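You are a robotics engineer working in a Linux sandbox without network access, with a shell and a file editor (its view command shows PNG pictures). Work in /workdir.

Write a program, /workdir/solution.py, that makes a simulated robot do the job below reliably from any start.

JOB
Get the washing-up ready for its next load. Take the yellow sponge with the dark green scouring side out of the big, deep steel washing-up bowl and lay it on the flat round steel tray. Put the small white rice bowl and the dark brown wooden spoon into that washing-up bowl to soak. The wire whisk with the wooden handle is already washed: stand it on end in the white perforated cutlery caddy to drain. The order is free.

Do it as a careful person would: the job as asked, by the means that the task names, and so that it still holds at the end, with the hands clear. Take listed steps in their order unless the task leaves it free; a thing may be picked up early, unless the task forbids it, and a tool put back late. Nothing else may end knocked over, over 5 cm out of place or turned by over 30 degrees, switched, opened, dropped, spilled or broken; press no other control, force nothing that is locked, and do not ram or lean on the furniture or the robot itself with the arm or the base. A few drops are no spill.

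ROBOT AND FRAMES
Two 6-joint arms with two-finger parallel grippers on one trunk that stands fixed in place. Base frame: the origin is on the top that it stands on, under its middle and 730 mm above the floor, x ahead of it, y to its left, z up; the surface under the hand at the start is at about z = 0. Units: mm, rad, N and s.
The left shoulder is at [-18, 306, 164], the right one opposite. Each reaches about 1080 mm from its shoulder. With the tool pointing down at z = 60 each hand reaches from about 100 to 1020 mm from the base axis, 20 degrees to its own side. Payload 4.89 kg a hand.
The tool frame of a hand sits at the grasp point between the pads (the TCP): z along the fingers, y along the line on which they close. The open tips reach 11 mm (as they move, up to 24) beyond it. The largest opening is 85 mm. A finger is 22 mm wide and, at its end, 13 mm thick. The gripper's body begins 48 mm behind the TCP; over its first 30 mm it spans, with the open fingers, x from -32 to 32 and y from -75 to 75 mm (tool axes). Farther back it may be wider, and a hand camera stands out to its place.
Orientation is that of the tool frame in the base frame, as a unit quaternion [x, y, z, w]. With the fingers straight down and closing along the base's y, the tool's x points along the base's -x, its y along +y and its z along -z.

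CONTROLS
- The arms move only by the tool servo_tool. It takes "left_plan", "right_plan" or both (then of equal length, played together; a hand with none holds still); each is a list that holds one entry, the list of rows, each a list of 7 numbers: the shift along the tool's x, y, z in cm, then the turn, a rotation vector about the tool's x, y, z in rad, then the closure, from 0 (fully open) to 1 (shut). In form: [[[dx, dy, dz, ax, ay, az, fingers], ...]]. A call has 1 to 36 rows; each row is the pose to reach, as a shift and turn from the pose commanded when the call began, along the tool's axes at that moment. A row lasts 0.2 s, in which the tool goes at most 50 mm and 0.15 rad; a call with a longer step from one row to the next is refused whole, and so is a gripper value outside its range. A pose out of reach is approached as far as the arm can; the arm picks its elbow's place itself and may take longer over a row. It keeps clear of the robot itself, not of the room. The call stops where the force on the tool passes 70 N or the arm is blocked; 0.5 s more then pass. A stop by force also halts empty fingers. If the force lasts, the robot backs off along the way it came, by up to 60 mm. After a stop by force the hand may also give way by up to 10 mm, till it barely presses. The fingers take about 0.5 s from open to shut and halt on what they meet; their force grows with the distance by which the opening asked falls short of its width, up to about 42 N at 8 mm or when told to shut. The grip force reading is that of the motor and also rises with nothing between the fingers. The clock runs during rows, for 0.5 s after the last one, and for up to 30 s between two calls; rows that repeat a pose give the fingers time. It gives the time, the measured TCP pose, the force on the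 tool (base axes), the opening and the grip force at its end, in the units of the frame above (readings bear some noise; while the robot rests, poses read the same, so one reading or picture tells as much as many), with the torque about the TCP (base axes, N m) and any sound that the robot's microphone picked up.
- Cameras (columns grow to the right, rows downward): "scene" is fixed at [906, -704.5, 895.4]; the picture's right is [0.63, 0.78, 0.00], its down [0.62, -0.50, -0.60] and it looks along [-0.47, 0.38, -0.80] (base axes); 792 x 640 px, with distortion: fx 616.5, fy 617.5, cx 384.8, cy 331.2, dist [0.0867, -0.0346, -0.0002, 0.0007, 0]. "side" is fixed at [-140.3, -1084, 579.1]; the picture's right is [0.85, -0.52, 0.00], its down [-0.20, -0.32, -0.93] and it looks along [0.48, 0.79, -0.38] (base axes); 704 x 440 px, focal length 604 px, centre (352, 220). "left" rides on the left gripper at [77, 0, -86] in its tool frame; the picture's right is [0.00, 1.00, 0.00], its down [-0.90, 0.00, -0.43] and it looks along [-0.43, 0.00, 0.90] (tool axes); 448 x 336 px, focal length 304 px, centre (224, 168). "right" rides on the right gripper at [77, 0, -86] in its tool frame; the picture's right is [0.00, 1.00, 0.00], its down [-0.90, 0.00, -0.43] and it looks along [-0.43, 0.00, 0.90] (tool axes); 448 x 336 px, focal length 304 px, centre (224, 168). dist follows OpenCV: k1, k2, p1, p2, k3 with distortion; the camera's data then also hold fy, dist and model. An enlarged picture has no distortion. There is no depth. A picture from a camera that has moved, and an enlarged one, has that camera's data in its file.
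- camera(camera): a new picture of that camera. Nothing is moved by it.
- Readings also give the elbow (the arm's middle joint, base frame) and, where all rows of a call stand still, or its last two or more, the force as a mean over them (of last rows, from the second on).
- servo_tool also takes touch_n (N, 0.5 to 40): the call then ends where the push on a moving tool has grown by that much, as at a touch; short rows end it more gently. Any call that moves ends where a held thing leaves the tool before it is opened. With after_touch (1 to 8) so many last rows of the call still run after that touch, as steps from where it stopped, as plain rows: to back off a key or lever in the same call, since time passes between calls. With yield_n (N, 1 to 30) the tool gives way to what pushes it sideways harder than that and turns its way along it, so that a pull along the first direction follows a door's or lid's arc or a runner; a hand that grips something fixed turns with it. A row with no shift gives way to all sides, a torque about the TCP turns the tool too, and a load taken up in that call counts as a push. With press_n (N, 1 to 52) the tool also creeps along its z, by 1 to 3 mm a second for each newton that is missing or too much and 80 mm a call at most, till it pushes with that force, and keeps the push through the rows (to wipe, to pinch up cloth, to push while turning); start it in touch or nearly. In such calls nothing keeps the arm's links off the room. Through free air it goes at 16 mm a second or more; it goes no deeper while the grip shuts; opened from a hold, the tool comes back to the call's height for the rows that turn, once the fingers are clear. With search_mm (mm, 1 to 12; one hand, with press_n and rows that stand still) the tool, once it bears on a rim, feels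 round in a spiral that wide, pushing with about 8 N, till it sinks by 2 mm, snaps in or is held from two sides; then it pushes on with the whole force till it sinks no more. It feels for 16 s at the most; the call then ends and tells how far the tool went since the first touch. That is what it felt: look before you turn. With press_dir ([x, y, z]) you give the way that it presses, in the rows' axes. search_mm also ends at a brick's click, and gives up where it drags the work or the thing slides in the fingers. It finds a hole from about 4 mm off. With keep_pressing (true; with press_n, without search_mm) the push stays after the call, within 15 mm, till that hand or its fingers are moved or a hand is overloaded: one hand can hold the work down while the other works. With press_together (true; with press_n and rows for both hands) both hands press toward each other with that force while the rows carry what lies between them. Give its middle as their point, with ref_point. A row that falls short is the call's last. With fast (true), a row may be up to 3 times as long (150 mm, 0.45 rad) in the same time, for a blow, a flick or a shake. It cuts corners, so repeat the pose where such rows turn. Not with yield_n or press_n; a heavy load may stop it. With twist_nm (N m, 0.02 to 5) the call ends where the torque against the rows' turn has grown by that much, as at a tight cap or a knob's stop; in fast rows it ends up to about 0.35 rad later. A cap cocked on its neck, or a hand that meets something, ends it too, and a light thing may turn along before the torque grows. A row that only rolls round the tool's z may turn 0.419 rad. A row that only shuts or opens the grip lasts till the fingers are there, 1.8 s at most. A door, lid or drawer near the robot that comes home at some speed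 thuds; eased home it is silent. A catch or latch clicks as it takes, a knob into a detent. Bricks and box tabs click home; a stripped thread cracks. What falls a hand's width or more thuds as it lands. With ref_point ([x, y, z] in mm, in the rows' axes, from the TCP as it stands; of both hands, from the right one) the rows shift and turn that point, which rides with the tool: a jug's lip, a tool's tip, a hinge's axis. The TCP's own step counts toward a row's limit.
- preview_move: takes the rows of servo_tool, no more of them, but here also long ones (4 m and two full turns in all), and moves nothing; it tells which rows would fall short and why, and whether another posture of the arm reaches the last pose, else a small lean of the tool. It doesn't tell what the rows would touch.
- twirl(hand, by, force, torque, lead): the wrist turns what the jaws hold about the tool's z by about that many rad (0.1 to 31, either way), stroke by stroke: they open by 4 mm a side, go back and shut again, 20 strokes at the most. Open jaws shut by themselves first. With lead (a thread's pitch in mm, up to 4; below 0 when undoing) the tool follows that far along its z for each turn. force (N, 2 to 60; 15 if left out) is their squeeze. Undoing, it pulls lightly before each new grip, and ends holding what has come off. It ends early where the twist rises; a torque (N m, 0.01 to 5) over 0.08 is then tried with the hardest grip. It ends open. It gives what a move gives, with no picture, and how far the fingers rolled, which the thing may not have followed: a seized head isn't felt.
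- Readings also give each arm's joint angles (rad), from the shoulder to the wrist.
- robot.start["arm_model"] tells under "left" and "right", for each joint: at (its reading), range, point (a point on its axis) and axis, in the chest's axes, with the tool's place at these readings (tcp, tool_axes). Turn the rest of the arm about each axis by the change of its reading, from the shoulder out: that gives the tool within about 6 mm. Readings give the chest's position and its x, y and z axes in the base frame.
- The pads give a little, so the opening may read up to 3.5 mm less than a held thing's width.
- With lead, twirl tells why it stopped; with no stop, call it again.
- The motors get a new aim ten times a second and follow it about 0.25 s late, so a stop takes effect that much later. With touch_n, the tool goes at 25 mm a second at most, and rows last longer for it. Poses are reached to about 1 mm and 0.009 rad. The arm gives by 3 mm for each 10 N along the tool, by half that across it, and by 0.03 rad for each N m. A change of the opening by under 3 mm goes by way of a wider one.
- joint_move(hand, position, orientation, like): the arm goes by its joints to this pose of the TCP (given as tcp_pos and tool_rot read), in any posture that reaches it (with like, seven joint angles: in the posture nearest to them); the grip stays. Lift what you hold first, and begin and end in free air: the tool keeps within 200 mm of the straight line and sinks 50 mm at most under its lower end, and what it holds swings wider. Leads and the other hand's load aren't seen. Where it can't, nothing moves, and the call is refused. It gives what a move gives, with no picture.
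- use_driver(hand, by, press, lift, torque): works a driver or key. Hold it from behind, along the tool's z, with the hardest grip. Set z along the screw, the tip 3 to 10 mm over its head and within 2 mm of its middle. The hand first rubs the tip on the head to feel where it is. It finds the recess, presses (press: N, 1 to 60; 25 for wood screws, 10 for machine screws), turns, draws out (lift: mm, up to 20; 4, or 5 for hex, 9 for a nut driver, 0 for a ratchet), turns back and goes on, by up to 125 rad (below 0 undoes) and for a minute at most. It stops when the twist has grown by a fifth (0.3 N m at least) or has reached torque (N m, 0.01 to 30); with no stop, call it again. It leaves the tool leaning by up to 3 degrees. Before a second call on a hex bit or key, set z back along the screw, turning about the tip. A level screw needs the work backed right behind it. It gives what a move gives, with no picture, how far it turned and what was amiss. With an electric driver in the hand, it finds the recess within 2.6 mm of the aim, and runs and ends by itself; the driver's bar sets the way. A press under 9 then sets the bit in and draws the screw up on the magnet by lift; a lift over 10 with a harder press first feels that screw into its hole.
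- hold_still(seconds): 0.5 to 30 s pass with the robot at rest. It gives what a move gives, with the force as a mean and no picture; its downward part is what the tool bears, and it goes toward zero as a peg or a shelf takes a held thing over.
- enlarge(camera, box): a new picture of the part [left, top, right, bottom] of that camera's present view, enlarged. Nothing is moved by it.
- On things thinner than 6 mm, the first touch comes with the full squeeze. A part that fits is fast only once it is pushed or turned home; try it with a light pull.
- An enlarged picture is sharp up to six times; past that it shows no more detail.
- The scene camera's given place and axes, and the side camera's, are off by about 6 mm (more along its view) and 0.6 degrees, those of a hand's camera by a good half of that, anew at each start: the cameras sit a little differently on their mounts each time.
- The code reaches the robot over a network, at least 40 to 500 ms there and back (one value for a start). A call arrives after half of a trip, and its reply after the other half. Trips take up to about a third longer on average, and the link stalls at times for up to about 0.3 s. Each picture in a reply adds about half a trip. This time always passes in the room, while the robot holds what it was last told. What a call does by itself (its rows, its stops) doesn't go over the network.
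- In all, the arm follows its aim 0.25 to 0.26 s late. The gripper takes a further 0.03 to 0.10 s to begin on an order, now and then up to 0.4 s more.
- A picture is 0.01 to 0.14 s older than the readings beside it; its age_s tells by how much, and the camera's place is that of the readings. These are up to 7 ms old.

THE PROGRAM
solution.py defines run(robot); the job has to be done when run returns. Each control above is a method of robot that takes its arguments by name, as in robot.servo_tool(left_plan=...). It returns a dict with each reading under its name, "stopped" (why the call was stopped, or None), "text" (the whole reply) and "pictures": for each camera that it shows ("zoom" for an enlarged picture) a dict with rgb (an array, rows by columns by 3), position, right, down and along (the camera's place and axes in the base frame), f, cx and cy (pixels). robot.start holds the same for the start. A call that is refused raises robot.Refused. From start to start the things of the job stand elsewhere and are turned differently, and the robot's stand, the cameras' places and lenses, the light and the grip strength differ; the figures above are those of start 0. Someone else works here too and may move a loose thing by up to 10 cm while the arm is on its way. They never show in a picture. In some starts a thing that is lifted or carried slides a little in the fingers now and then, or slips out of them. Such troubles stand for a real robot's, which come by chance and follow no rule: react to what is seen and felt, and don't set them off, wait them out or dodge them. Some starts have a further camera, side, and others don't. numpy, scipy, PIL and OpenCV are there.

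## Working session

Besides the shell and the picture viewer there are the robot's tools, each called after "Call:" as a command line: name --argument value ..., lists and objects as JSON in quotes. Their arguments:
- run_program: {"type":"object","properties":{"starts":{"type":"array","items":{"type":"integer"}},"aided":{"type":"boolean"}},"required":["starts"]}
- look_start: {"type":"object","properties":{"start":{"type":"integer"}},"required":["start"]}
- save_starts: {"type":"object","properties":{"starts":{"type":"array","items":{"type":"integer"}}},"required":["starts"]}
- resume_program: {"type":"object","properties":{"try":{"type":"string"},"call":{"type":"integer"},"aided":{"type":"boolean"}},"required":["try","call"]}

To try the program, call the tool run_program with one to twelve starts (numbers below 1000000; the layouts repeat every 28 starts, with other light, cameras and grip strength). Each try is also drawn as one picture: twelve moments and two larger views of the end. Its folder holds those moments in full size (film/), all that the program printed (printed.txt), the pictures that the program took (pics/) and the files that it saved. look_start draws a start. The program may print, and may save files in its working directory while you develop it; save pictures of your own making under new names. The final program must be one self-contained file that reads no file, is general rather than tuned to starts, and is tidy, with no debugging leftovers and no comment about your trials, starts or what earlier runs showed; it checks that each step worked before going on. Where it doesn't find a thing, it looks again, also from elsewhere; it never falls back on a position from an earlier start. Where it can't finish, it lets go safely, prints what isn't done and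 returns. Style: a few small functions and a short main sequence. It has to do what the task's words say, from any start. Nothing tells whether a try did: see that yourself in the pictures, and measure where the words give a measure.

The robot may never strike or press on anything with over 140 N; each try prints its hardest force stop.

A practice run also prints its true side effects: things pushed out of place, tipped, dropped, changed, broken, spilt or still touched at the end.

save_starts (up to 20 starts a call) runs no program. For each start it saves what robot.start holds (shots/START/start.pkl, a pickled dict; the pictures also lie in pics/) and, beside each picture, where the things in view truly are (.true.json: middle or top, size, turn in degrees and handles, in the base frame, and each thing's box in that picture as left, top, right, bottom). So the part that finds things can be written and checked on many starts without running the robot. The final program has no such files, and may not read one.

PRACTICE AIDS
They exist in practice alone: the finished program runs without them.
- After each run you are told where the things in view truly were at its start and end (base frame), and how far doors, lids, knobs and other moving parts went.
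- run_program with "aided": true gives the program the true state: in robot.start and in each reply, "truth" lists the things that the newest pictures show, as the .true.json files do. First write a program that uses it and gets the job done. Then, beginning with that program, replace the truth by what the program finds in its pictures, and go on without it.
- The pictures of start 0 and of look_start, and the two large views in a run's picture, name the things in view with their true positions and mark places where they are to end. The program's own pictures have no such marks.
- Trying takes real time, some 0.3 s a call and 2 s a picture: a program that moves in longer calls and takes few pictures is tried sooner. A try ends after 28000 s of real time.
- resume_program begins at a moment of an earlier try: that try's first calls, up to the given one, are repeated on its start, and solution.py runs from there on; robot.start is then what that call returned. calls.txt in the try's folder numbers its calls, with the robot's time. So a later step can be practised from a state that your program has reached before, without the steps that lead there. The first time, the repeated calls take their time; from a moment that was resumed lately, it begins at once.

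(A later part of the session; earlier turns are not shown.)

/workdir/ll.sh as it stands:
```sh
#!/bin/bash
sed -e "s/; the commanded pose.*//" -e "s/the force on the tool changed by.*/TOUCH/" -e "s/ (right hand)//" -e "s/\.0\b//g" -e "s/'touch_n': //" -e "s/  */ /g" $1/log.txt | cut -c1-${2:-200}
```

```bash
cd /workdir && cat src/f_job.py; cat src/shim_log.py src/shim_drop.py
```

```text
# ---------------------------------------------------------------- looking round

LEFT_OUT_OF_THE_WAY = frame((330, 560, 480), -X, -Z)
# Points of the table to look at, and from how far, that together show all that the right arm can work on.
LOOKOUTS = [(600, -450, 600), (400, -640, 560), (290, -380, 540), (90, -170, 500), (320, -110, 520), (470, 100, 580),
            (620, -130, 560)]
VIEW_DISTANCE = {'basin': 450, 'tray': 410, 'caddy': 370, 'bowl': 360, 'sponge': 320, 'spoon': 320, 'whisk': 330}


def viewpoint(room, start, target, distance, points):
    """A tool pose from which the camera looks down at the target past the arm, and at the points past the things."""
    options = list(product(range(0, 360, 20), (0, -12, 12, -25, 25)))
    eyes = np.array([shift(*target) @ turn(Z, yaw) @ turn(X, 180 + tilt) @ shift(z=-distance) for yaw, tilt in options])
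    tools, depths = eyes @ np.linalg.inv(CAMERA), np.linspace(60, distance + target[2] - 215, 5)
    cone = np.column_stack([placed(CAMERA, np.outer(depths, Z)), depths / depths[-1] * 55])
    costs = room.cost([tools], 85) + np.minimum(room.cost([tools], 85, cone), 80) + np.abs(options)[:, 1]
    costs += 150 * room.hides(points, eyes[:, None, :3, 3]).mean(axis=1)
    costs += 3 * np.nan_to_num(np.abs(joints_of(tools) - joints_of(start)).sum(axis=1))
    if costs.min() == np.inf:
        raise Retry('no place to look from')
    return tools[np.argmin(costs)]


class Observer:
    """Keeps track of where the things are, with the right hand's camera."""

    def __init__(self, robot, hand):
        self.robot, self.hand = robot, hand
        self.things, self.done, self.area = {}, set(), None
        self.mount_votes = mount_scores(robot.start['pictures']['right'])

    def snap(self):
        picture = self.robot.camera(camera='right')['pictures']['right']
        if self.hand.opening == 85:
            self.mount_votes += mount_scores(picture)
        return picture

    def snap_of(self, target, distance, name=None):
        room, self.hand.opening = Room(self.things), 85
        points = placed(self.things[name], balls_of(name)[:, :3]) if name in HALF_THICKNESS else np.array([target])
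        goal = viewpoint(Room(self.things, name), self.hand.pose, target, distance, points)
        self.hand.follow(room.route(self.hand.pose, goal, 85))
        return self.snap()

    def view_of(self, picture):
        return View(picture, MOUNT_ERRORS[self.mount_votes.argmax()], self.hand.read('finger_gap'))

    def recognise(self, views, names):
        """Note where these things show, and return which do. What lies far from the job's area is not part of it."""
        found = {}
        for name in names:
            sightings = [(pose, sureness) for pose, sureness in (find(view, name, self.things) for view in views)
                         if sureness >= 1 and not (self.area and self.area.clutter_height(centre_of(name, pose)) > 135)]
            if sightings:
                found[name] = self.things[name] = surest(sightings)[0]
        return found

    def survey(self):
        pictures = []
        for x, y, distance in LOOKOUTS:
            with suppress(Retry):
                pictures.append(self.snap_of((x, y, 0), distance))
        views = [self.view_of(picture) for picture in pictures]
        self.recognise(views, [*RIMS, 'cup'])
        self.area = Room(self.things) if len(self.things) > 4 else None
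        self.recognise(views, WAYS_TO_LIE)

    def lookouts_for(self, name, spacing=200):
        """Where it should be and where it belongs, the former from the sides, then all the rest, nearest first."""
        known = [other for other in (name, DESTINATION.get(name)) if other in self.things]
        spots = [(centre_of(other, self.things[other]), VIEW_DISTANCE[name], other) for other in known]
        spots += [(centre + aside, *rest) for centre, *rest in spots[:1] for aside in circle(60, 3)]
        grid = np.array(list(product(range(-100, 800, spacing), range(-750, 150, spacing), [0.0])))
        grid[:, :2] += np.random.uniform(0, spacing, 2)
        grid = grid[self.area.clutter_height(grid) < 135] if self.area else grid
        nearest_first = sorted(grid, key=lambda point: length(point - spots[0][0]) if spots else 0)
        return spots + [(point, 450, None) for point in nearest_first]

    def locate(self, name):
        """Look at a thing afresh, and for it if it is not where it should be."""
        names = [other for other in VIEW_DISTANCE if other not in self.done]
        for lookout in self.lookouts_for(name):
            with suppress(Retry):
                if name in self.recognise([self.view_of(self.snap_of(*lookout))], names):
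                    return
        raise NotFound(f'the {name} is nowhere to be seen')

    def confirm(self, name):
        """From where the hand is, check that the thing lies as it did; from a steep view, note more exactly how."""
        view, before = self.view_of(self.snap()), self.things[name]
        points = coloured_part(name)[:, :3] if name in WAYS_TO_LIE else circle(66, 40, 60)
        pose, sureness = find(view, name, self.things)
        if sureness < 1:
            hidden = Room(self.things, name).hides(placed(before, points), view.eye).any()
            moved = not hidden and view.share_shown(before, np.vstack([points - 9 * Y, points + 9 * Y])) > 0.3
        else:
            moved = length(placed(pose - before, points)).max() > 15
            if moved or unit(view.eye - centre_of(name, pose))[2] > 0.6:
                self.things[name] = pose
        if moved:
            raise Retry(f'the {name} has moved')

    def check_off(self, name):
        """Look whether a thing is where it belongs."""
        self.locate(name)
        pose, vessel = self.things[name], self.things[DESTINATION[name]]
        spread = length((placed(pose, balls_of(name)[:, :3]) - vessel[:3, 3])[:, :2]).max()
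        if {'whisk': stands(pose), 'sponge': spread < 125 and lies_flat(pose)}.get(name, spread < 150):
            self.done.add(name)
        return name in self.done


# ---------------------------------------------------------------- the steps of the job

# The cost of a grasp from which it is worth sliding the thing to a better place first.
AWKWARD = 45


class Worker:
    """Moves the things with the right hand."""

    def __init__(self, hand, observer):
        self.hand, self.observer, self.things = hand, observer, observer.things
        self.held, self.grasp, self.taken_at, self.tried = None, None, None, []

    def rise(self):
        self.hand.go(raised(self.hand.pose, load_of(self.held, self.grasp) if self.held else NO_LOAD))

    def hover_over(self, tool):
        load = load_of(self.held, self.grasp) if self.held else NO_LOAD
        self.hand.follow(Room(self.things, self.held).route(self.hand.pose, raised(tool, load), self.grasp.gap, load))

    def lower_to(self, tool):
        if self.hand.feel(tool):
            raise Retry('something stopped the hand on its way down')

    def close_on(self, name, grasp):
        self.grasp, self.hand.opening = grasp, grasp.gap
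        tool = tool_for(grasp, self.things[name])
        self.tried.append(tool)
        self.hover_over(tool)
        self.lower_to(shift(z=55) @ tool)
        self.observer.confirm(name)
        tool = tool_for(grasp, self.things[name])
        self.lower_to(shift(z=9) @ tool)
        self.hand.feel(shift(z=-6 if name in HALF_THICKNESS else 0) @ tool, 3, 1.2)
        if name in HALF_THICKNESS:
            self.hand.go(shift(z=0.6 + tip_reach(grasp.squeeze) - tip_reach(grasp.gap)) @ self.hand.pose)
        self.hand.set_opening(grasp.squeeze)
        if not self.hand.holds_something():
            raise Retry(f'the fingers missed the {name}')

    def take(self, name, grasp):
        self.close_on(name, grasp)
        if name in HALF_THICKNESS:
            self.observer.confirm(name)
        self.held, self.taken_at = name, self.hand.pose
        self.rise()

    def set_down(self, tool):
        """Lower the held thing till it bears on something."""
        if not self.hand.feel(shift(z=12) @ tool):
            self.hand.feel(shift(z=-90 if self.held == 'spoon' else -14) @ tool, 2, 1.5)

    def put(self, place):
        self.hover_over(place)
        self.tried.append(place)
        self.lower_to(shift(z=35) @ place)
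        self.set_down(place)
        self.let_go()

    def let_go(self):
        name, self.held = self.held, None
        pose = self.hand.pose @ np.linalg.inv(self.grasp.pose)
        fallen_flat = frame((*pose[:2, 3], 2 * FLOOR), Z, pose[:3, 2] * (1, 1, 0))
        self.things[name] = {'spoon': fallen_flat, 'whisk': self.things[DESTINATION[name]]}.get(name, pose)
        self.hand.set_opening(max(self.grasp.gap, 75 * (name == 'sponge')))
        self.hand.go(withdrawn(name, self.hand.pose), 10)
        self.rise()

    def drag(self, name, grasp, end):
        self.close_on(name, grasp)
        self.hand.feel(shift(z=2) @ self.hand.pose)
        self.hand.feel(shift(z=(self.hand.pose - end)[2, 3]) @ end, 6)
        self.things[name] = shift(z=(end - self.hand.pose)[2, 3]) @ self.hand.pose @ np.linalg.inv(grasp.pose)
        self.recover()

    def put_back(self):
        """Take what the hand still holds back to where it was; note where it was let go or lost."""
        self.hand.set_opening(self.grasp.squeeze)
        if self.hand.holds_something():
            with suppress(Retry):
                self.rise()
                self.hover_over(self.taken_at)
        if self.hand.holds_something():
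            self.set_down(shift(z=(self.taken_at - self.hand.pose)[2, 3]) @ self.hand.pose)
        self.things[self.held] = shift(*(self.hand.pose - self.taken_at)[:2, 3]) @ self.things[self.held]
        self.held = None

    def recover(self):
        """Empty the hand, open it and lift it clear."""
        if self.held:
            self.put_back()
        if self.grasp and self.hand.opening < self.grasp.gap:
            self.hand.set_opening(self.grasp.gap)
        self.rise()

    def advance(self, name, attempt):
        """One go at a thing: carry it to its place, or first slide it clear if it is awkward to take."""
        self.observer.locate(DESTINATION[name])
        if self.observer.check_off(name):
            return
        cost = awkwardness(Room(self.things, name), name, self.things[name], self.tried)
        if name in HALF_THICKNESS and cost > AWKWARD + 10 * attempt:
            plan = plan_drag(name, self.things, self.tried)
            if plan.cost < cost:
                return self.drag(name, plan.grasp, plan.end)
        plan = plan_carry(name, self.things, self.tried)
        if plan is NO_PLAN:
            raise Retry(f'there is no room to move the {name}')
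        self.take(name, plan.grasp)
        self.put(plan.end)
        self.observer.check_off(name)


def run(robot):
    hand, attempts = Hand(robot, 'right'), Counter()
    observer = Observer(robot, hand)
    worker = Worker(hand, observer)
    with suppress(Retry):
        Hand(robot, 'left').go(LEFT_OUT_OF_THE_WAY, 40)
    observer.survey()
    while todo := [name for name in DESTINATION if name not in observer.done and attempts[name] < 12]:
        name = min(todo, key=lambda name: attempts[name] // 4)
        try:
            worker.advance(name, attempts[name])
        except Retry as trouble:
            print(f'{name}: {trouble}')
            with suppress(Retry):
                worker.recover()
            attempts[name] += 3 * isinstance(trouble, NotFound)
        attempts[name] += 1
    with suppress(Retry):
        hand.go(shift(z=100) @ hand.pose)
    left_over = [name for name in DESTINATION if name not in observer.done]
    print('Not done: ' + ', '.join(left_over) if left_over else 'All done.')


import json,time as _time
LOG=open('log.txt','w',buffering=1); RECORD=open('looks.jsonl','w',buffering=1)
def log(*a): print(*a,file=LOG)
_play=Hand.play
def _logged(self,steps,**k):
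    r=_play(self,steps,**k); log('  ',self.state['time'],len(steps),k or '',self.read('tcp_pos'),'F',self.read('contact_force'),'gap',self.read('finger_gap'),self.read('gripper_force'),(r or '')[:90],[l for l in self.state['text'].split('\n') if 'sound' in l or 'heard' in l] or ''); return r
Hand.play=_logged
def brief(name,p): return f"{centre_of(name,p).round().astype(int).tolist()} yaw {np.degrees(np.arctan2(*p[1::-1,2 if name in HALF_THICKNESS else 0])):.0f}"
_find=find; PIC=[0]
def find(view,name,things):
    p,s=_find(view,name,things)
    if s>=1 or name in WANT: log(f'      see {name} {s:.1f}',brief(name,p) if p is not None else '')
    return p,s
WANT=set()
_snap=Observer.snap
def snap(self):
    p=_snap(self); PIC[0]+=1; log(f'    PIC {PIC[0]}',np.round(p['position']),'mount',MOUNT_ERRORS[self.mount_votes.argmax()])
    print(json.dumps(dict(gap=self.hand.read('finger_gap'),mount=MOUNT_ERRORS[self.mount_votes.argmax()].tolist(),things={k:v.round(3).tolist() for k,v in self.things.items()})),file=RECORD)
    return p
Observer.snap=snap
def _wrap(cls,fn):
    f=getattr(cls,fn)
    def g(self,*a):
        log('==',fn,*[x for x in a if isinstance(x,(str,int))])
        if fn in('locate','confirm'): WANT.clear(); WANT.add(a[0])
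        try: return f(self,*a)
        except Retry as e: log('!! RETRY in',fn,e); raise
    setattr(cls,fn,g)
for _f in ('locate','confirm'): _wrap(Observer,_f)
for _f in ('advance','take','put','drag','recover'): _wrap(Worker,_f)
def _plan(f):
    def g(name,things,tried):
        t=_time.process_time(); p=f(name,things,tried)
        log('  PLAN',f.__name__,name,f'{p.cost:.0f}',p.grasp and (p.grasp.pose[:3,3].round().tolist(),p.grasp.gap,'skew',round(np.degrees(np.arcsin(p.grasp.twist[2,1]))),round(float(p.grasp.cost)),'tilt',round(np.degrees(np.arccos(-(things[name]@p.grasp.pose)[2,2]))),p.end[:3,3].round().tolist()),f'{_time.process_time()-t:.1f}s'); return p
    return g
plan_carry=_plan(plan_carry); plan_drag=_plan(plan_drag)

DROPPED=set(); _put0=Worker.put
def _put(self,place):
    if self.held in DROPPED: return _put0(self,place)
    DROPPED.add(self.held); load=load_of(self.held,self.grasp)
    way=Room(self.things,self.held).route(self.hand.pose,raised(place,load),self.grasp.gap,load)
    share=np.random.default_rng(int(abs(place[0,3])*1000)).uniform(0.1,0.8)
    self.hand.follow(way[:int(len(way)*share)+1]); log('** DROP',self.held,round(share,2),self.hand.read('tcp_pos'))
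    self.hand.set_opening(self.grasp.gap+10)
    raise Retry('test drop')
Worker.put=_put
```

```bash
cd /workdir && cat src/d_see.py src/d2_col.py
```

```text
# ---------------------------------------------------------------- what the hand's camera shows

CAMERA = frame((77, 0, -86), Y, np.array([-0.43, 0, 0.902]))
MOUNT_ERRORS = np.array(list(product(range(-13, 14), repeat=3)))
CELL = 2.0
AREA = np.dstack(np.meshgrid(CELL * np.arange(576) - 200, CELL * np.arange(640) - 860))


class View:
    """A picture from the hand, with its colours taken relative to the table's and the robot itself left out."""

    def __init__(self, picture, mount_error, gap):
        given = frame(np.array(picture['position']), np.array(picture['right']), np.array(picture['along']))
        self.tool, self.axes, self.focal = given @ np.linalg.inv(CAMERA), given[:3, :3].T, picture['f']
        self.eye = given[:3, 3] + self.tool[:3, :3] @ mount_error
        self.middle = np.array([picture['cx'], picture['cy']]) - 0.5
        rgb = picture['rgb'].astype(np.float32)
        pixels = (np.dstack(np.indices(rgb.shape[:2])[::-1]) - self.middle) / self.focal
        self.rays = unit(np.dstack([pixels, np.ones(rgb.shape[:2])]) @ self.axes)
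        self.open = np.ones(rgb.shape[:2], bool)
        for *centre, radius in robot_balls(self.tool, gap) - (*self.eye, 0):
            if length(centre) > radius + 20:
                self.open &= self.rays @ centre < np.sqrt(dot(centre, centre) - radius ** 2)
        self.inner = cv2.erode(self.open.astype(np.uint8), np.ones((5, 5)), borderValue=0) > 0
        grey = self.open & (np.ptp(rgb, axis=2) < 0.2 * rgb[..., 1])
        self.rgb = rgb / (np.median(rgb[grey], axis=0) if grey.any() else np.float32(150))
        self.light = np.log(self.rgb.mean(axis=2) + 0.2)

    def project(self, points):
        """Pixels, and how many pixels a millimetre spans there."""
        local = (points - self.eye) @ self.axes.T
        scale = self.focal / np.maximum(local[..., 2], 1)
        return self.middle + local[..., :2] * scale[..., None], scale

    def outside(self, pixels, centres, radii):
        """How far, in mm, each pixel lies outside the outline of some balls."""
        spots, scale = self.project(centres)
        return ((length(pixels[:, None] - spots) + 0.5) / scale - radii).min(axis=1)

    def on_level(self, rays, height):
        return self.eye + rays * (height - self.eye[2]) / np.minimum(rays[..., 2:], -0.05)

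    def from_above(self, image, height):
        """An image of this view as a map of the area at this height."""
        lens = np.array([[self.focal, 0, self.middle[0]], [0, self.focal, self.middle[1]], Z])
        grid = np.column_stack([CELL * X, CELL * Y, np.r_[AREA[0, 0], height] - self.eye])
        return cv2.warpPerspective(image.astype(np.float32), lens @ self.axes @ grid, AREA.shape[1::-1],
                                   flags=cv2.INTER_LINEAR | cv2.WARP_INVERSE_MAP)

    def sample(self, image, points):
        pixels = self.project(points)[0].astype(np.float32).reshape(-1, points.shape[-2], 2)
        return cv2.remap(np.asarray(image, np.float32), pixels, None, cv2.INTER_LINEAR).reshape(points.shape[:-1])

    def share_shown(self, pose, points):
        return self.sample(self.inner, placed(pose, points)).mean()


def robot_balls(tool, gap):
    """Balls (base frame) that cover what the camera can see of the robot."""
    fingers = [(x, s * (gap / 2 + 5 + 0.3 * back), tip_reach(gap) - 4 - back, 9 + 0.2 * back)
               for s, x, back in product((-1, 1), (-7, 0, 7), range(0, 60, 6))]
    hand = np.vstack([fingers, hand_balls(gap)[12:29] + (0, 0, 0, 6)])
    side, elbow = (part[0] for part in skeleton(joints_of(tool[None]))[:2])
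    body = [(*point, radius) for a, b, radius in MAST + own_links(side, elbow) if np.isfinite(b).all()
            for point in np.linspace(a, b, int(2 * length(b - a) / radius) + 2)]
    return np.vstack([np.column_stack([placed(tool, hand[:, :3]), hand[:, 3]]), body])


def mount_scores(picture):
    """How well each offset of the camera from its given place fits the edges of the fully open pads."""
    view = View(picture, np.zeros(3), 85)
    edges = [((9, 42.5, 11), (-9, 42.5, 11), -Y), ((-11, 42.5, 8), (-11, 42.5, -22), -Y),
             ((11, 44, 11), (11, 48, 11), Z), ((11, 44, 8), (11, 44, -22), Y)]
    sides = [np.vstack([(np.linspace(a, b, 8) + step * across) * (1, finger, 1)
                        for (a, b, across), finger in product(edges, (-1, 1))]) for step in (0.7, -0.7)]
    image = np.log(cv2.GaussianBlur(view.rgb.mean(axis=2), (0, 0), 0.8) + 0.1)
    bright, dark = (view.sample(image, placed(view.tool, points - MOUNT_ERRORS[:, None])) for points in sides)
    return np.tanh(2 * (bright - dark)).sum(axis=1)


# ---------------------------------------------------------------- finding the vessels by their rims

# For each height, the radii of the edges there, below 0 where it gets darker outward; and the match that counts.
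RIMS = {'basin': {137: (146, 154, -160, 164)}, 'tray': {40: (-132, 140, -147), 4: (-51, 56, -93)},
        'caddy': {106: (3, -11)}, 'bowl': {60: (63.5, -68)}, 'jug': {144: (59,), 3: (-38, 42)}}
MATCH_NEEDED = {'basin': 0.4, 'tray': 0.35, 'caddy': 0.5, 'bowl': 0.36, 'jug': 0.5}


def slopes(image):
    """The slope at each pixel as a complex number, with all clear edges counting the same."""
    slope = cv2.Sobel(image, cv2.CV_32F, 1, 0) + np.complex64(1j) * cv2.Sobel(image, cv2.CV_32F, 0, 1)
    return slope / np.hypot(np.abs(slope), np.float32(0.15))


@cache
def rim_spectrum(name, height, yaw):
    cells = np.fft.ifftshift(AREA - AREA[len(AREA) // 2, AREA.shape[1] // 2], axes=(0, 1))
    radius = radius_round(cells @ turn(Z, yaw)[:2, :2], CORES.get(name, 0)).astype(np.float32)
    weight = sum(np.sign(edge) * np.exp(-((radius - abs(edge)) / 1.6) ** 2) for edge in RIMS[name][height])
    return fft2((slopes(radius) * weight / np.abs(weight).sum()).astype(np.complex64)).conj()


def find_vessel(view, name, known):
    """Its pose and how sure that is, from 1 up. A part of the rim will do where the vessel was known to stand."""
    yaws, spectra = range(0, 90, 6) if name in CORES else [0], 0
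    for height in RIMS[name]:
        blur = max(0.3 * CELL * view.focal / max(view.eye[2] - height, 60), 0.4)
        level = view.from_above(cv2.GaussianBlur(view.light, (0, 0), blur), height)
        plain = view.from_above(view.open & (np.ptp(view.rgb, axis=2) < 0.3), height)
        edges = fft2(slopes(level) * (cv2.blur(plain, (3, 3)) > 0.99))
        spectra += edges * np.array([rim_spectrum(name, height, yaw) for yaw in yaws])
    matches = ifft2(spectra).real / len(RIMS[name])
    turned, row, column = np.unravel_index(matches.argmax(), matches.shape)
    pose, sureness = shift(*AREA[row, column]) @ turn(Z, yaws[turned]), matches.max() / MATCH_NEEDED[name]
    if known is not None and length((pose - known)[:3, 3]) < 12:
        sureness *= 2.5 if name == 'bowl' else 1.5
    return pose, sureness


# ---------------------------------------------------------------- finding the other things by their colours

# How a thing can lie: its middle's height, its top's, its roll, and the least and most length and width it shows.
WAYS_TO_LIE = {'sponge': [(41, 77, 0, (100, 150), (22, 90)), (17, 34, -90, (95, 150), (55, 100))],
               'spoon': [(3, 4, 0, (110, 260), (18, 50))], 'whisk': [(8.5, 9, 0, (64, 125), (11, 32))]}
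MISFIT_ALLOWED = {'sponge': 0.9, 'spoon': 0.7, 'whisk': 0.7}
NEAR = {'sponge': 10, 'spoon': 35, 'whisk': 35}


@cache
def coloured_part(name):
    """Balls (x, y, z, radius) that outline the part of a thing that is told by its colour."""
    if name == 'sponge':
        grid = np.array(list(product(*(np.linspace(-1, 1, count) for count in (21, 4, 13)))))
        angle, radius, z = (grid[(np.abs(grid) == 1).sum(axis=1) > 1] * (0.428, 11, 33.5) + 132 * Y).T
        return np.column_stack([radius * np.sin(angle), radius * np.cos(angle) - 132, z, np.full(len(z), 3)])
    z, radius = {'spoon': ((5, 130, 154, 165, 176, 190), (5.7, 3.5, 4, 12, 15.5, 11)),
                 'whisk': ((6, 20, 60, 81), (7.5, 8.5, 8.5, 6))}[name]
    return np.array([(0, 0, h, np.interp(h, z, radius)) for h in np.arange(z[0], z[-1] + 1, 3)])


def colour_masks(view, name):
    """Where the picture has the colour of a thing, from faintly (as under water) to clearly."""
    light = np.log(cv2.GaussianBlur(view.rgb, (0, 0), 0.6) + 0.1)
    red, yellow = light[..., 0] - light[..., 1], light[..., 1] - light[..., 2]
    if name == 'cup':
        tint, levels = yellow, [1.1]
    elif name == 'sponge':
        tint, levels = np.maximum(-red, yellow / 2) * ((red < 0.1) & (yellow > 0.03) & (yellow < 1.1)), [0.1, 0.15, 0.22]
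    else:
        tint = red * ((yellow > 0.53 * red) == (name == 'whisk'))
        levels = [0.02, 0.045] * (name == 'spoon') + [0.09, 0.16, 0.26]
    return [((tint > level) & view.open).astype(np.uint8) for level in levels]


class Patch:
    """The outline, or a part of it, of an area of a thing's colour in a view."""

    def __init__(self, view, mask, contour):
        self.view, self.mask, self.rays = view, mask, view.rays[contour[:, 1], contour[:, 0]]
        outline = contour[view.inner[contour[:, 1], contour[:, 0]]]
        self.outline, self.whole = outline[::len(outline) // 90 + 1], len(outline) == len(contour)

    @cached_property
    def away(self):
        return cv2.distanceTransform(self.view.open & (1 - self.mask), cv2.DIST_L2, 3)

    def rectangle(self, height):
        """The pose, the length and the width of a level rectangle round it."""
        middle, sizes, degrees = cv2.minAreaRect(self.view.on_level(self.rays, height)[:, :2].astype(np.float32))
        return shift(*middle) @ turn(Z, degrees + 90 * np.argmax(sizes)), max(sizes), min(sizes)

    def misfits(self, centres, radii):
        """How far its outline is from that of some balls, and how far each ball lies from the colour."""
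        scale = self.view.project(centres)[1]
        distances = self.view.outside(self.outline, centres, radii), self.view.sample(self.away, centres) / scale
        return np.concatenate(distances) / (1 + 1 / scale.mean())


def contours_in(mask):
    contours = cv2.findContours(mask, cv2.RETR_EXTERNAL, cv2.CHAIN_APPROX_NONE)[0]
    return [contour[:, 0] for contour in contours if cv2.contourArea(contour) > 120]


def patches_of(view, name):
    patches = (Patch(view, mask, contour) for mask in colour_masks(view, name) for contour in contours_in(mask))
    return [patch for patch in patches if len(patch.outline) > 20]


def patches_near(view, name, pose):
    """For each strength of the colour, all the outlines that run close to a thing at this pose."""
    balls = coloured_part(name)
    for mask in colour_masks(view, name):
        points = np.vstack([np.zeros((0, 2), int), *contours_in(mask)])
        patch = Patch(view, mask, points[view.outside(points, placed(pose, balls[:, :3]), balls[:, 3]) < NEAR[name]])
        if len(patch.outline) > 30:
            yield patch


def centre_of(name, pose):
    return placed(pose, coloured_part(name)[:, :3]).mean(axis=0) if name in WAYS_TO_LIE else pose[:3, 3]


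def fitted(name, pose, patch, leeway):
    """The pose near this one that fits the patch best, and how good the fit is, from 1 up.
    The leeway is for shifts (mm) and turns (degrees) along the base's axes."""
    balls, pivot = coloured_part(name), centre_of(name, pose)

    def moved(change):
        step = change * leeway
        return shift(*pivot + step[:3]) @ turn(step[3:], 1) @ shift(*-pivot) @ pose

    def misfits(change):
        return np.r_[patch.misfits(placed(moved(change), balls[:, :3]), balls[:, 3]), change]

    best = least_squares(misfits, np.zeros(6), lambda change: approx_fprime(change, misfits, 0.3 / np.array(leeway)),
                         loss='soft_l1', max_nfev=15, ftol=0.01)
    return moved(best.x), MISFIT_ALLOWED[name] * len(patch.outline) / (2 * best.cost + 1)


def lying_poses(name, patch):
    """Ways in which the thing could lie on a level surface to give the patch."""
    for height, top, roll, lengths, widths in WAYS_TO_LIE[name]:
        level, long, wide = patch.rectangle(top)
        if lengths[0] < long < lengths[1] and widths[0] < wide < widths[1]:
            lying = turn(X, roll) if name == 'sponge' else frame(-coloured_part(name)[:, 2].mean() * X, Z, X)
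            yield from (level @ turn(Z, flip) @ shift(z=height) @ lying for flip in (0, 180))


def wires_shown(view, whisk):
    """How much more of fine lines there is where the whisk's wires would be than beside them."""
    across, along = np.meshgrid(np.arange(-24, 25, 1.5), np.arange(90, 172, 2))
    points = placed(whisk, np.dstack([0 * along, across, along]))
    lines = np.tanh(np.abs(np.diff(view.sample(view.light, points), 2)) / 0.08)
    inside = (np.abs(across) <= np.interp(along, (104, 135), (3, 10)))[:, 1:-1]
    return (lines[inside].mean() - lines[~inside].mean()) * (view.sample(view.inner, points).mean() > 0.8)


def surest(sightings):
    return max(sightings, key=lambda sighting: sighting[1], default=(None, 0))


def sightings_anywhere(view, name):
    """Where the whole thing shows, each with how sure that is."""
    for patch in patches_of(view, name):
        for guess in lying_poses(name, patch):
            pose, sureness = fitted(name, guess, patch, (30, 30, 0.05, 0.05, 0.05, 20))
            wires = wires_shown(view, pose) / 0.07 if name == 'whisk' else 1
            if min(sureness, wires) >= 1 and view.share_shown(pose, coloured_part(name)[:, :3]) > 0.9:
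                yield pose, sureness * wires


def sightings_near(view, name, known):
    """The same where it was known to lie, for which a part of it and a looser fit will do."""
    for patch in patches_near(view, name, known):
        pose, sureness = fitted(name, known, patch, (2, 2, 0.05, 0.05, 0.05, 2))
        if length(placed(pose - known, coloured_part(name)[:, :3])).max() < 15:
            yield pose, 2 * sureness


def handle_shows_in(view, caddy):
    """Whether the view looks down into the caddy and the whisk's handle shows in its opening."""
    rim = ((view.on_level(view.rays, 107) - caddy[:3, 3]) @ caddy[:3, :3])[..., :2]
    handle = colour_masks(view, 'whisk')[0] & (radius_round(rim, CORES['caddy']) < 11)
    return unit(view.eye - caddy[:3, 3])[2] > 0.96 and handle.sum() * (view.eye[2] / view.focal) ** 2 > 100


def find(view, name, things):
    """Where the view shows a thing, and how sure that is; less than 1 does not count."""
    if name in RIMS:
        return find_vessel(view, name, things.get(name))
    if name == 'cup':
        boxes = (patch.rectangle(70) for patch in patches_of(view, name) if patch.whole)
        return surest([(pose, 2 * wide / long) for pose, long, wide in boxes if 55 < wide < long < 170])
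    if name == 'whisk' and 'caddy' in things and handle_shows_in(view, things['caddy']):
        return things['caddy'], np.inf
    pose, sureness = surest(sightings_anywhere(view, name))
    return surest(sightings_near(view, name, things[name])) if pose is None and name in things else (pose, sureness)
```

```bash
cd /workdir && ./ll.sh runs/029_start2 220 | grep -n -E "== |PLAN|RETRY|DROP|see whisk|see spoon" | head -150
```

```text
30: see spoon 7.2 [304, -129, 3] yaw -90
31: see spoon 9.1 [304, -129, 3] yaw -90
32: see spoon 8.2 [304, -129, 3] yaw -90
33: see whisk 21.1 [371, -113, 9] yaw 93
34: see whisk 41.4 [371, -114, 9] yaw 94
35: see whisk 38.2 [372, -113, 8] yaw 94
36:== advance sponge 0
37:== locate tray
41: see spoon 5.8 [303, -130, 3] yaw -91
42: see whisk 9.8 [370, -114, 9] yaw 94
43:== locate sponge
47: PLAN plan_carry sponge 16 ([0, 0, 39], 60, 'skew', 0, 0, 'tilt', 0, [576, -101, 63]) 0.4s
48:== take sponge
52:== confirm sponge
60:** DROP sponge 0.11 [650.9, -397.4, 241.2]
62:!! RETRY in advance test drop
63:== recover
67:== advance sponge 1
68:== locate tray
72: see whisk 7.7 [372, -112, 9] yaw 95
73:== locate sponge
77: PLAN plan_carry sponge 106 ([0, 0, 39], 60, 'skew', 0, 0, 'tilt', 0, [578, -99, 63]) 0.4s
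78:== take sponge
81:== confirm sponge
88:== put
96:== locate sponge
101:== advance spoon 0
102:== locate basin
106:== locate spoon
109: see spoon 4.5 [303, -127, 3] yaw -90
110: see whisk 55 [370, -112, 8] yaw 95
111: PLAN plan_carry spoon 45 ([22, 0, 95], 28, 'skew', 0, 2, 'tilt', 0, [580, -386, 67]) 2.0s
112:== take spoon
115:== confirm spoon
117: see spoon 5 [301, -127, 3] yaw -90
122:== confirm spoon
124: see spoon 17.5 [303, -128, 3] yaw -91
127:** DROP spoon 0.16 [361.6, -146.7, 206.8]
129:!! RETRY in advance test drop
130:== recover
134:== advance spoon 1
135:== locate basin
139:== locate spoon
142: see spoon 5.5 [346, -127, 3] yaw -62
143: see whisk 60.7 [370, -111, 8] yaw 96
144: PLAN plan_drag spoon 23 ([22, 0, 33], 24, 'skew', 0, 8, 'tilt', 0, [269, -99, 25]) 24.7s
145:== drag spoon
149:== confirm spoon
151: see spoon 19.6 [346, -131, 3] yaw -63
158:== recover
161:== advance spoon 2
162:== locate basin
166:== locate spoon
170: see spoon 10.3 [300, -155, 3] yaw -62
171: see whisk 18.7 [437, -152, 8] yaw 86
172: PLAN plan_carry spoon 46 ([22, 0, 95], 28, 'skew', 0, 2, 'tilt', 0, [575, -393, 67]) 1.9s
173:== take spoon
176:== confirm spoon
178: see spoon 3.2 [296, -149, 3] yaw -63
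183:== confirm spoon
185: see spoon 10.9 [298, -149, 3] yaw -63
187:== put
195:== locate spoon
198: see spoon 1.2 [587, -386, 3] yaw -134
199:== advance bowl 0
200:== locate basin
204: see whisk 1.8 [436, -154, 8] yaw 88
205:== locate bowl
209: PLAN plan_carry bowl 53 ([16, 61, 59], 36, 'skew', 0, 0, 'tilt', 10, [581, -382, 62]) 2.5s
210:== take bowl
213:== confirm bowl
221:** DROP bowl 0.16 [183.3, -170.7, 232.9]
223:!! RETRY in advance test drop
224:== recover
228:== advance bowl 1
229:== locate basin
234: see whisk 3.1 [434, -153, 8] yaw 87
235:== locate bowl
239: PLAN plan_carry bowl 56 ([61, 16, 59], 36, 'skew', 0, 0, 'tilt', 10, [586, -378, 62]) 2.8s
240:== take bowl
243:== confirm bowl
250:== put
258:== locate bowl
262:== advance whisk 0
263:== locate caddy
267:== locate whisk
271: see whisk 21 [438, -150, 8] yaw 86
272: PLAN plan_drag whisk inf None 11.1s
273: PLAN plan_carry whisk inf None 0.1s
274:!! RETRY in advance there is no room to move the whisk
275:== recover
277:== advance whisk 1
278:== locate caddy
282:== locate whisk
287: see whisk 22.8 [437, -152, 8] yaw 86
288: PLAN plan_drag whisk inf None 11.2s
289: PLAN plan_carry whisk inf None 0.1s
290:!! RETRY in advance there is no room to move the whisk
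291:== recover
293:== advance whisk 2
294:== locate caddy
298: see whisk 17.9 [436, -152, 8] yaw 85
299:== locate whisk
304: see whisk 24.2 [437, -152, 8] yaw 86
305: PLAN plan_drag whisk inf None 10.8s
306: PLAN plan_carry whisk inf None 0.1s
307:!! RETRY in advance there is no room to move the whisk
308:== recover
310:== advance whisk 3
311:== locate caddy
315: see whisk 22.4 [436, -152, 8] yaw 85
316:== locate whisk
321: see whisk 16.8 [437, -152, 8] yaw 86
322: PLAN plan_drag whisk inf None 10.9s
323: PLAN plan_carry whisk inf None 0.1s
324:!! RETRY in advance there is no room to move the whisk
325:== recover
327:== advance whisk 4
328:== locate caddy
332: see whisk 17.9 [436, -152, 8] yaw 85
333:== locate whisk
338: see whisk 21.5 [437, -152, 8] yaw 86
339: PLAN plan_drag whisk inf None 10.8s
340: PLAN plan_carry whisk inf None 0.1s
341:!! RETRY in advance there is no room to move the whisk
342:== recover
344:== advance whisk 5
345:== locate caddy
349: see whisk 17.5 [436, -151, 8] yaw 85
350:== locate whisk
355: see whisk 24.1 [437, -152, 9] yaw 86
356: PLAN plan_drag whisk inf None 10.6s
357: PLAN plan_carry whisk inf None 0.1s
358:!! RETRY in advance there is no room to move the whisk
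359:== recover
361:== advance whisk 6
362:== locate caddy
366: see whisk 15.3 [436, -150, 9] yaw 85
367:== locate whisk
372: see whisk 18.2 [436, -151, 8] yaw 86
373: PLAN plan_drag whisk inf None 10.9s
374: PLAN plan_carry whisk inf None 0.1s
375:!! RETRY in advance there is no room to move the whisk
376:== recover
378:== advance whisk 7
379:== locate caddy
383: see whisk 20.7 [436, -151, 8] yaw 86
384:== locate whisk
389: see whisk 17.8 [436, -151, 9] yaw 86
390: PLAN plan_drag whisk inf None 10.2s
```

```bash
cd /workdir && ls runs/029_start2 runs/029_start2/film; cat runs/029_start2/printed.txt | head -60
```

```text
runs/029_start2:
calls.txt
film
film.png
log.txt
looks.jsonl
pics
printed.txt
solution.py

runs/029_start2/film:
00_0s.png
01_35s.png
02_70s.png
03_97s.png
04_127s.png
05_167s.png
06_197s.png
07_272s.png
08_346s.png
09_437s.png
10_561s.png
11_695s.png
sponge: test drop
spoon: test drop
bowl: test drop
whisk: there is no room to move the whisk
whisk: there is no room to move the whisk
whisk: there is no room to move the whisk
whisk: there is no room to move the whisk
whisk: there is no room to move the whisk
whisk: there is no room to move the whisk
whisk: there is no room to move the whisk
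whisk: there is no room to move the whisk
whisk: there is no room to move the whisk
whisk: there is no room to move the whisk
whisk: there is no room to move the whisk
whisk: there is no room to move the whisk
Not done: whisk
```

```bash
cd /workdir && ./ll.sh runs/029_start2 220 | sed -n 139,172p; cat lk.py
```

```text
== locate spoon
 196.9 14 [350.4, -179.3, 211.5] F [-0.6, -0.5, -0.1] gap 85 0.1 
 PIC 20 [ 361. -151. 323.] mount [ 2 1 -1]
 see spoon 5.5 [346, -127, 3] yaw -62
 see whisk 60.7 [370, -111, 8] yaw 96
 PLAN plan_drag spoon 23 ([22, 0, 33], 24, 'skew', 0, 8, 'tilt', 0, [269, -99, 25]) 24.7s
== drag spoon
 229.5 21 [334.3, -131, 201.6] F [-0.7, -0.5, 0.3] gap 24 0 
 234.2 20 [317.6, -71.6, 193.9] F [0.2, 1.2, 0] gap 24 0.1 
 239.6 23 {4} [315.9, -69.4, 79.3] F [0.7, 0.6, 0.7] gap 24 0.1 
== confirm spoon
 PIC 21 [ 353. -139. 165.] mount [ 2 1 -1]
 see spoon 19.6 [346, -131, 3] yaw -63
 243 10 {4} [318.1, -76.5, 34.8] F [0.6, 0.2, -0.8] gap 24 0.2 
 246 14 {3} [316.5, -74.3, 23.9] F [-0.4, -0.3, 0.2] gap 24 0 stopped in row 11: TOUCH
 247.1 2 [317.4, -73.9, 25.1] F [-0.2, -1.3, -0.2] gap 24 0.2 
 248.7 3 [317.3, -73.9, 25] F [0.9, 0.3, 0.2] gap 9.9 19.7 
 249.6 1 {4} [317.5, -74, 27] F [-0.3, -0.2, -0.4] gap 9.9 20.1 
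 252.6 11 {6} [268.9, -98.8, 28] F [-0.1, 1.4, 0.5] gap 9.9 19.7 
== recover
 254.1 3 [269, -98.7, 27.9] F [-0.5, 0.5, 0.7] gap 23.7 0.2 
 256.8 10 [267.6, -99.1, 191.3] F [-0.1, 0.6, 0.5] gap 23.7 0 
== advance spoon 2
== locate basin
 261.2 16 [583, -375.3, 339.9] F [-0.9, 0.4, 0.5] gap 85 0.1 
 PIC 22 [ 595. -407. 451.] mount [ 2 1 -1]
 see basin 2 [598, -410, 0] yaw 0
== locate spoon
 272.2 15 [279, -128.3, 214.7] F [-0.1, 0.7, 0.7] gap 85 0.1 
 PIC 23 [ 301. -154. 326.] mount [ 2 1 -1]
 see bowl 1.2 [104, -244, 0] yaw 0
 see spoon 10.3 [300, -155, 3] yaw -62
 see whisk 18.7 [437, -152, 8] yaw 86
 PLAN plan_carry spoon 46 ([22, 0, 95], 28, 'skew', 0, 2, 'tilt', 0, [575, -393, 67]) 1.9s
"""Offline helpers for unaided runs built with shim_log.  usage: lk.py RUN:PIC[:name] ..."""
import sys,glob,json,os,time,numpy as np,cv2
from PIL import Image
from dev import load
exec(''.join(open(f'/workdir/src/{f}.py').read() for f in ('a_geom','b_arm','c_plan','d_see','d2_col','e_hand','f_job')))
def rundir(r): return r if os.path.isdir(r) else glob.glob('/workdir/runs/'+r.replace('s','_start'))[0]
def look(run,n):
    d=rundir(run); L=[json.loads(l) for l in open(d+'/looks.jsonl')][n-1]
    if 'call' in L: f=d+'/pics/%03d_right.png'%L['call']
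    else: f=[x for x in sorted(glob.glob(d+'/pics/*_right.png')) if '/000_' not in x][n-1]
    pic=load(f); return pic,View(pic,np.array(L['mount']),L['gap']),{k:np.array(v) for k,v in L['things'].items()}
def draw(im,v,name,T,col=(255,0,0)):
    if name not in WAYS_TO_LIE:
        r,z={'bowl':(67,60),'basin':(160,137),'tray':(147,40),'caddy':(45,106),'jug':(59,144),'cup':(48,114)}[name]
        for p in v.project(placed(T,circle(r,60,z)))[0]:
            if np.abs(p).max()<2000: cv2.circle(im,tuple(p.round().astype(int).tolist()),0,col,-1)
        return
    B=coloured_part(name); px,s=v.project(placed(T,B[:,:3])); m=np.zeros(im.shape[:2],np.uint8)
    for p,r in zip(px,s*B[:,3]):
        if np.abs(p).max()<2000 and r<200: cv2.circle(m,tuple((p*16).round().astype(int).tolist()),int(r*16),1,-1,shift=4)
    cv2.drawContours(im,cv2.findContours(m,cv2.RETR_EXTERNAL,cv2.CHAIN_APPROX_NONE)[0],-1,col,1)
def sheet(ims,cols,out='/tmp/m.png'):
    h,w=ims[0].shape[:2]; rows=-(-len(ims)//cols); S=np.zeros((rows*h,cols*w,3),np.uint8)
    for i,m in enumerate(ims): S[i//cols*h:(i//cols+1)*h,i%cols*w:(i%cols+1)*w]=m if m.ndim==3 else m[...,None]
    Image.fromarray(S).save(out)
def tag(im,t,y=12): cv2.putText(im,t,(2,y),0,.42,(255,0,255),1); return im
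if __name__=='__main__':
    ims=[]
    for a in sys.argv[1:]:
        run,n,*name=a.split(':'); pic,v,things=look(run,int(n)); im=pic['rgb'].copy(); ims.append(tag(im,a))
        if name:
            name=name[0]; T,s=find(v,name,things); tag(im,'%.2f'%s,26)
            mm=np.dstack([sum(colour_masks(v,name))*50]*3).astype(np.uint8) if name not in RIMS else pic['rgb'].copy(); mm[~v.open]=(0,0,80)
            if name in things: draw(mm,v,name,things[name],(0,255,0))
            if T is not None: draw(mm,v,name,T)
            ims.append(mm)
    sheet(ims,min(4,len(ims)))
```

View /workdir/runs/029_start2/film.png

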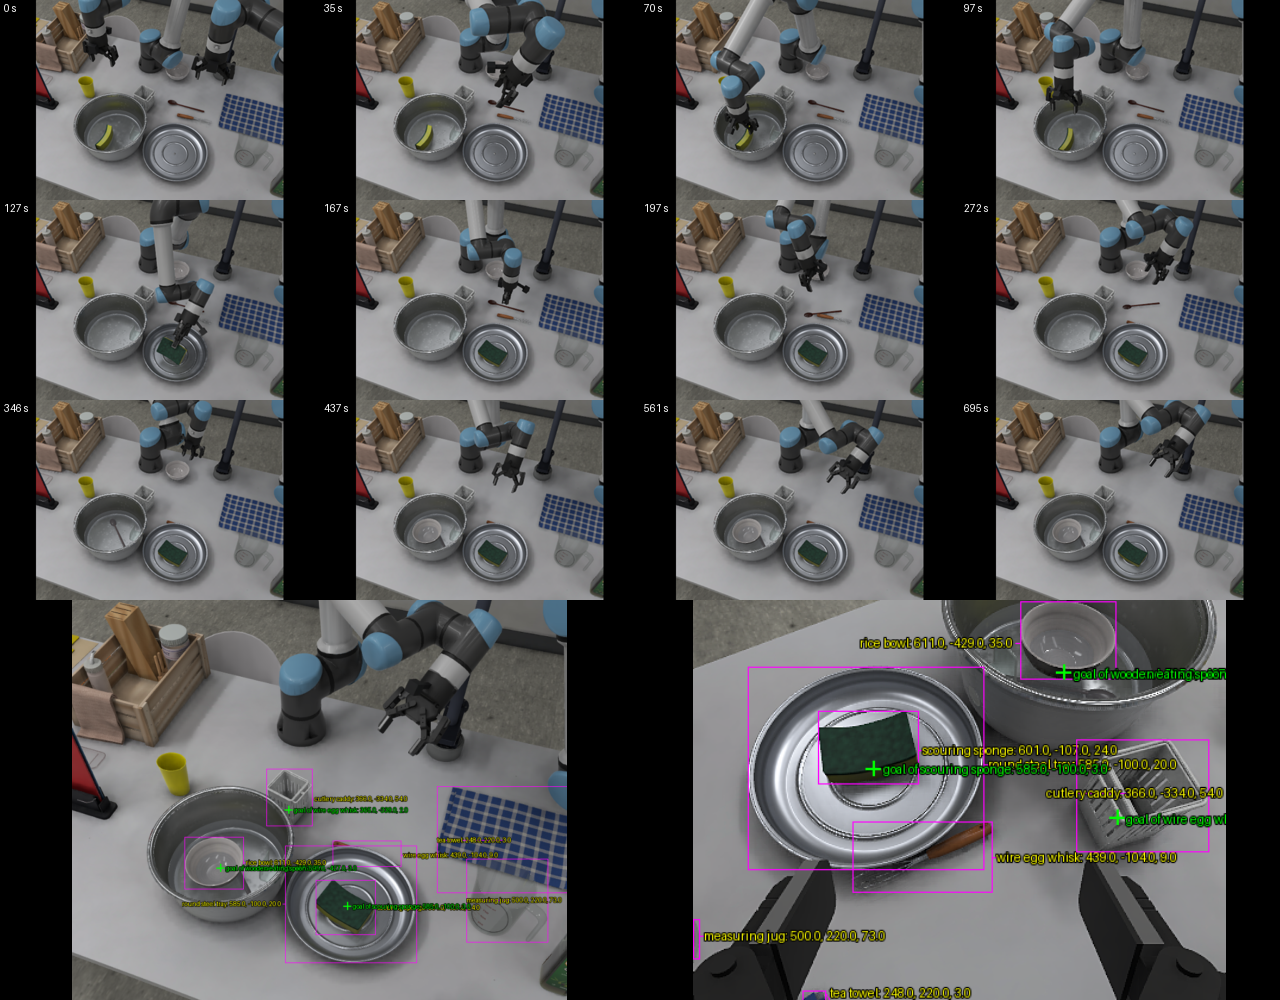

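```bash
cd /workdir && for s in 45 4; do echo "--- $s"; ./ll.sh runs/029_start$s 200 | grep -n -B22 -A3 "RETRY in drag" | head -90; done
```

```text
--- 45
151- see whisk 8.5 [382, -73, 8] yaw -48
152-== advance spoon 0
153-== locate basin
154- 208.4 13 [624.1, -391.8, 339.3] F [0.5, -0.5, 0.4] gap 85.1 0 
155- PIC 23 [ 596. -410. 450.] mount [1 0 4]
156- see basin 1.7 [594, -408, 0] yaw 0
157-== locate spoon
158- 215.2 21 [109.7, -219.6, 211.3] F [0, 0.5, 0] gap 85.1 0.2 
159- PIC 24 [ 109. -253. 322.] mount [1 0 4]
160- see bowl 1.6 [174, -104, 0] yaw 0
161- see spoon 11.5 [109, -255, 3] yaw -5
162- PLAN plan_drag spoon 78 ([20, 0, 66], 43, 'skew', -38, 40, 'tilt', 36, [40, -204, 23]) 20.4s
163-== drag spoon
164- 244.2 26 [79.4, -247.2, 192.5] F [0.3, 0.5, 0.7] gap 42.7 0.1 
165- 249.5 23 {4} [81.1, -246.4, 78] F [0.4, -0.3, 0.1] gap 42.7 0.1 
166-== confirm spoon
167- PIC 25 [ -2. -171. 102.] mount [1 0 4]
168- see spoon 1.3 [108, -254, 3] yaw -6
169- 253 10 {4} [80.5, -247, 31.3] F [-0.5, -0.7, 0.2] gap 42.7 0 
170- 255.3 12 {3} [80.3, -246.8, 24.3] F [0.1, -0.6, 0.5] gap 42.7 0 stopped in row 8: TOUCH
171- 256.4 2 [80.5, -246.9, 27] F [0.1, -0.7, 0.5] gap 42.7 0 
172- 258 3 [80.5, -246.9, 26.9] F [0, -0.6, -0.2] gap 0 23.7 
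173:!! RETRY in drag the fingers missed the spoon
174-!! RETRY in advance the fingers missed the spoon
175-== recover
176- 259.7 3 [80.5, -247, 26.9] F [-0.6, 0.6, 0.4] gap 43.1 0.1 
--- 4
121- 146.8 7 [565.4, -461.3, 338.5] F [-0.1, 0.7, 0.7] gap 85.5 0.1 
122- PIC 21 [ 599. -455. 450.] mount [-5 2 2]
123- see basin 2 [598, -454, 0] yaw 0
124- see tray 1.1 [606, -100, 0] yaw 0
125- see sponge 1.5 [643, -390, 24] yaw -14
126-== locate spoon
127- 156 33 [240.3, -314.1, 212.1] F [-0.3, 0, -0.3] gap 85.5 0 
128- PIC 22 [ 209. -318. 323.] mount [-5 2 2]
129- see bowl 2.6 [76, -248, 0] yaw 0
130- see spoon 11.2 [198, -318, 3] yaw 93
131- see whisk 3.2 [348, -145, 9] yaw -82
132- PLAN plan_drag spoon 60 ([20, 0, 63], 43, 'skew', -38, 43, 'tilt', 36, [247, -324, 23]) 19.6s
133-== drag spoon
134- 181.1 11 [204, -352.5, 193.1] F [-0.3, 0.7, 0.2] gap 43.7 0 
135- 186.6 24 {4} [205.1, -353, 77.5] F [-0.5, -1.1, -1.1] gap 43.7 0.1 
136-== confirm spoon
137- PIC 23 [ 200. -362. 193.] mount [-5 2 2]
138- see spoon 34 [199, -317, 3] yaw 93
139- 189.9 10 {4} [207, -352.9, 32.3] F [0.4, 0.1, -0.6] gap 43.7 0.1 
140- 192.2 13 {3} [205.6, -351.6, 24.3] F [-0.1, 0.3, 2.2] gap 43.7 0 stopped in row 8: TOUCH
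141- 193.3 2 [206.1, -352.1, 27.2] F [-0.2, -0.3, -0.2] gap 43.7 0 
142- 195.1 3 [206.1, -352.1, 27.2] F [-0.5, 0.5, -0.5] gap 0 26.1 
143:!! RETRY in drag the fingers missed the spoon
144-!! RETRY in advance the fingers missed the spoon
145-== recover
146- 196.8 3 [206.1, -352.1, 27.2] F [-0.4, 0.5, -1] gap 42.9 0 
```

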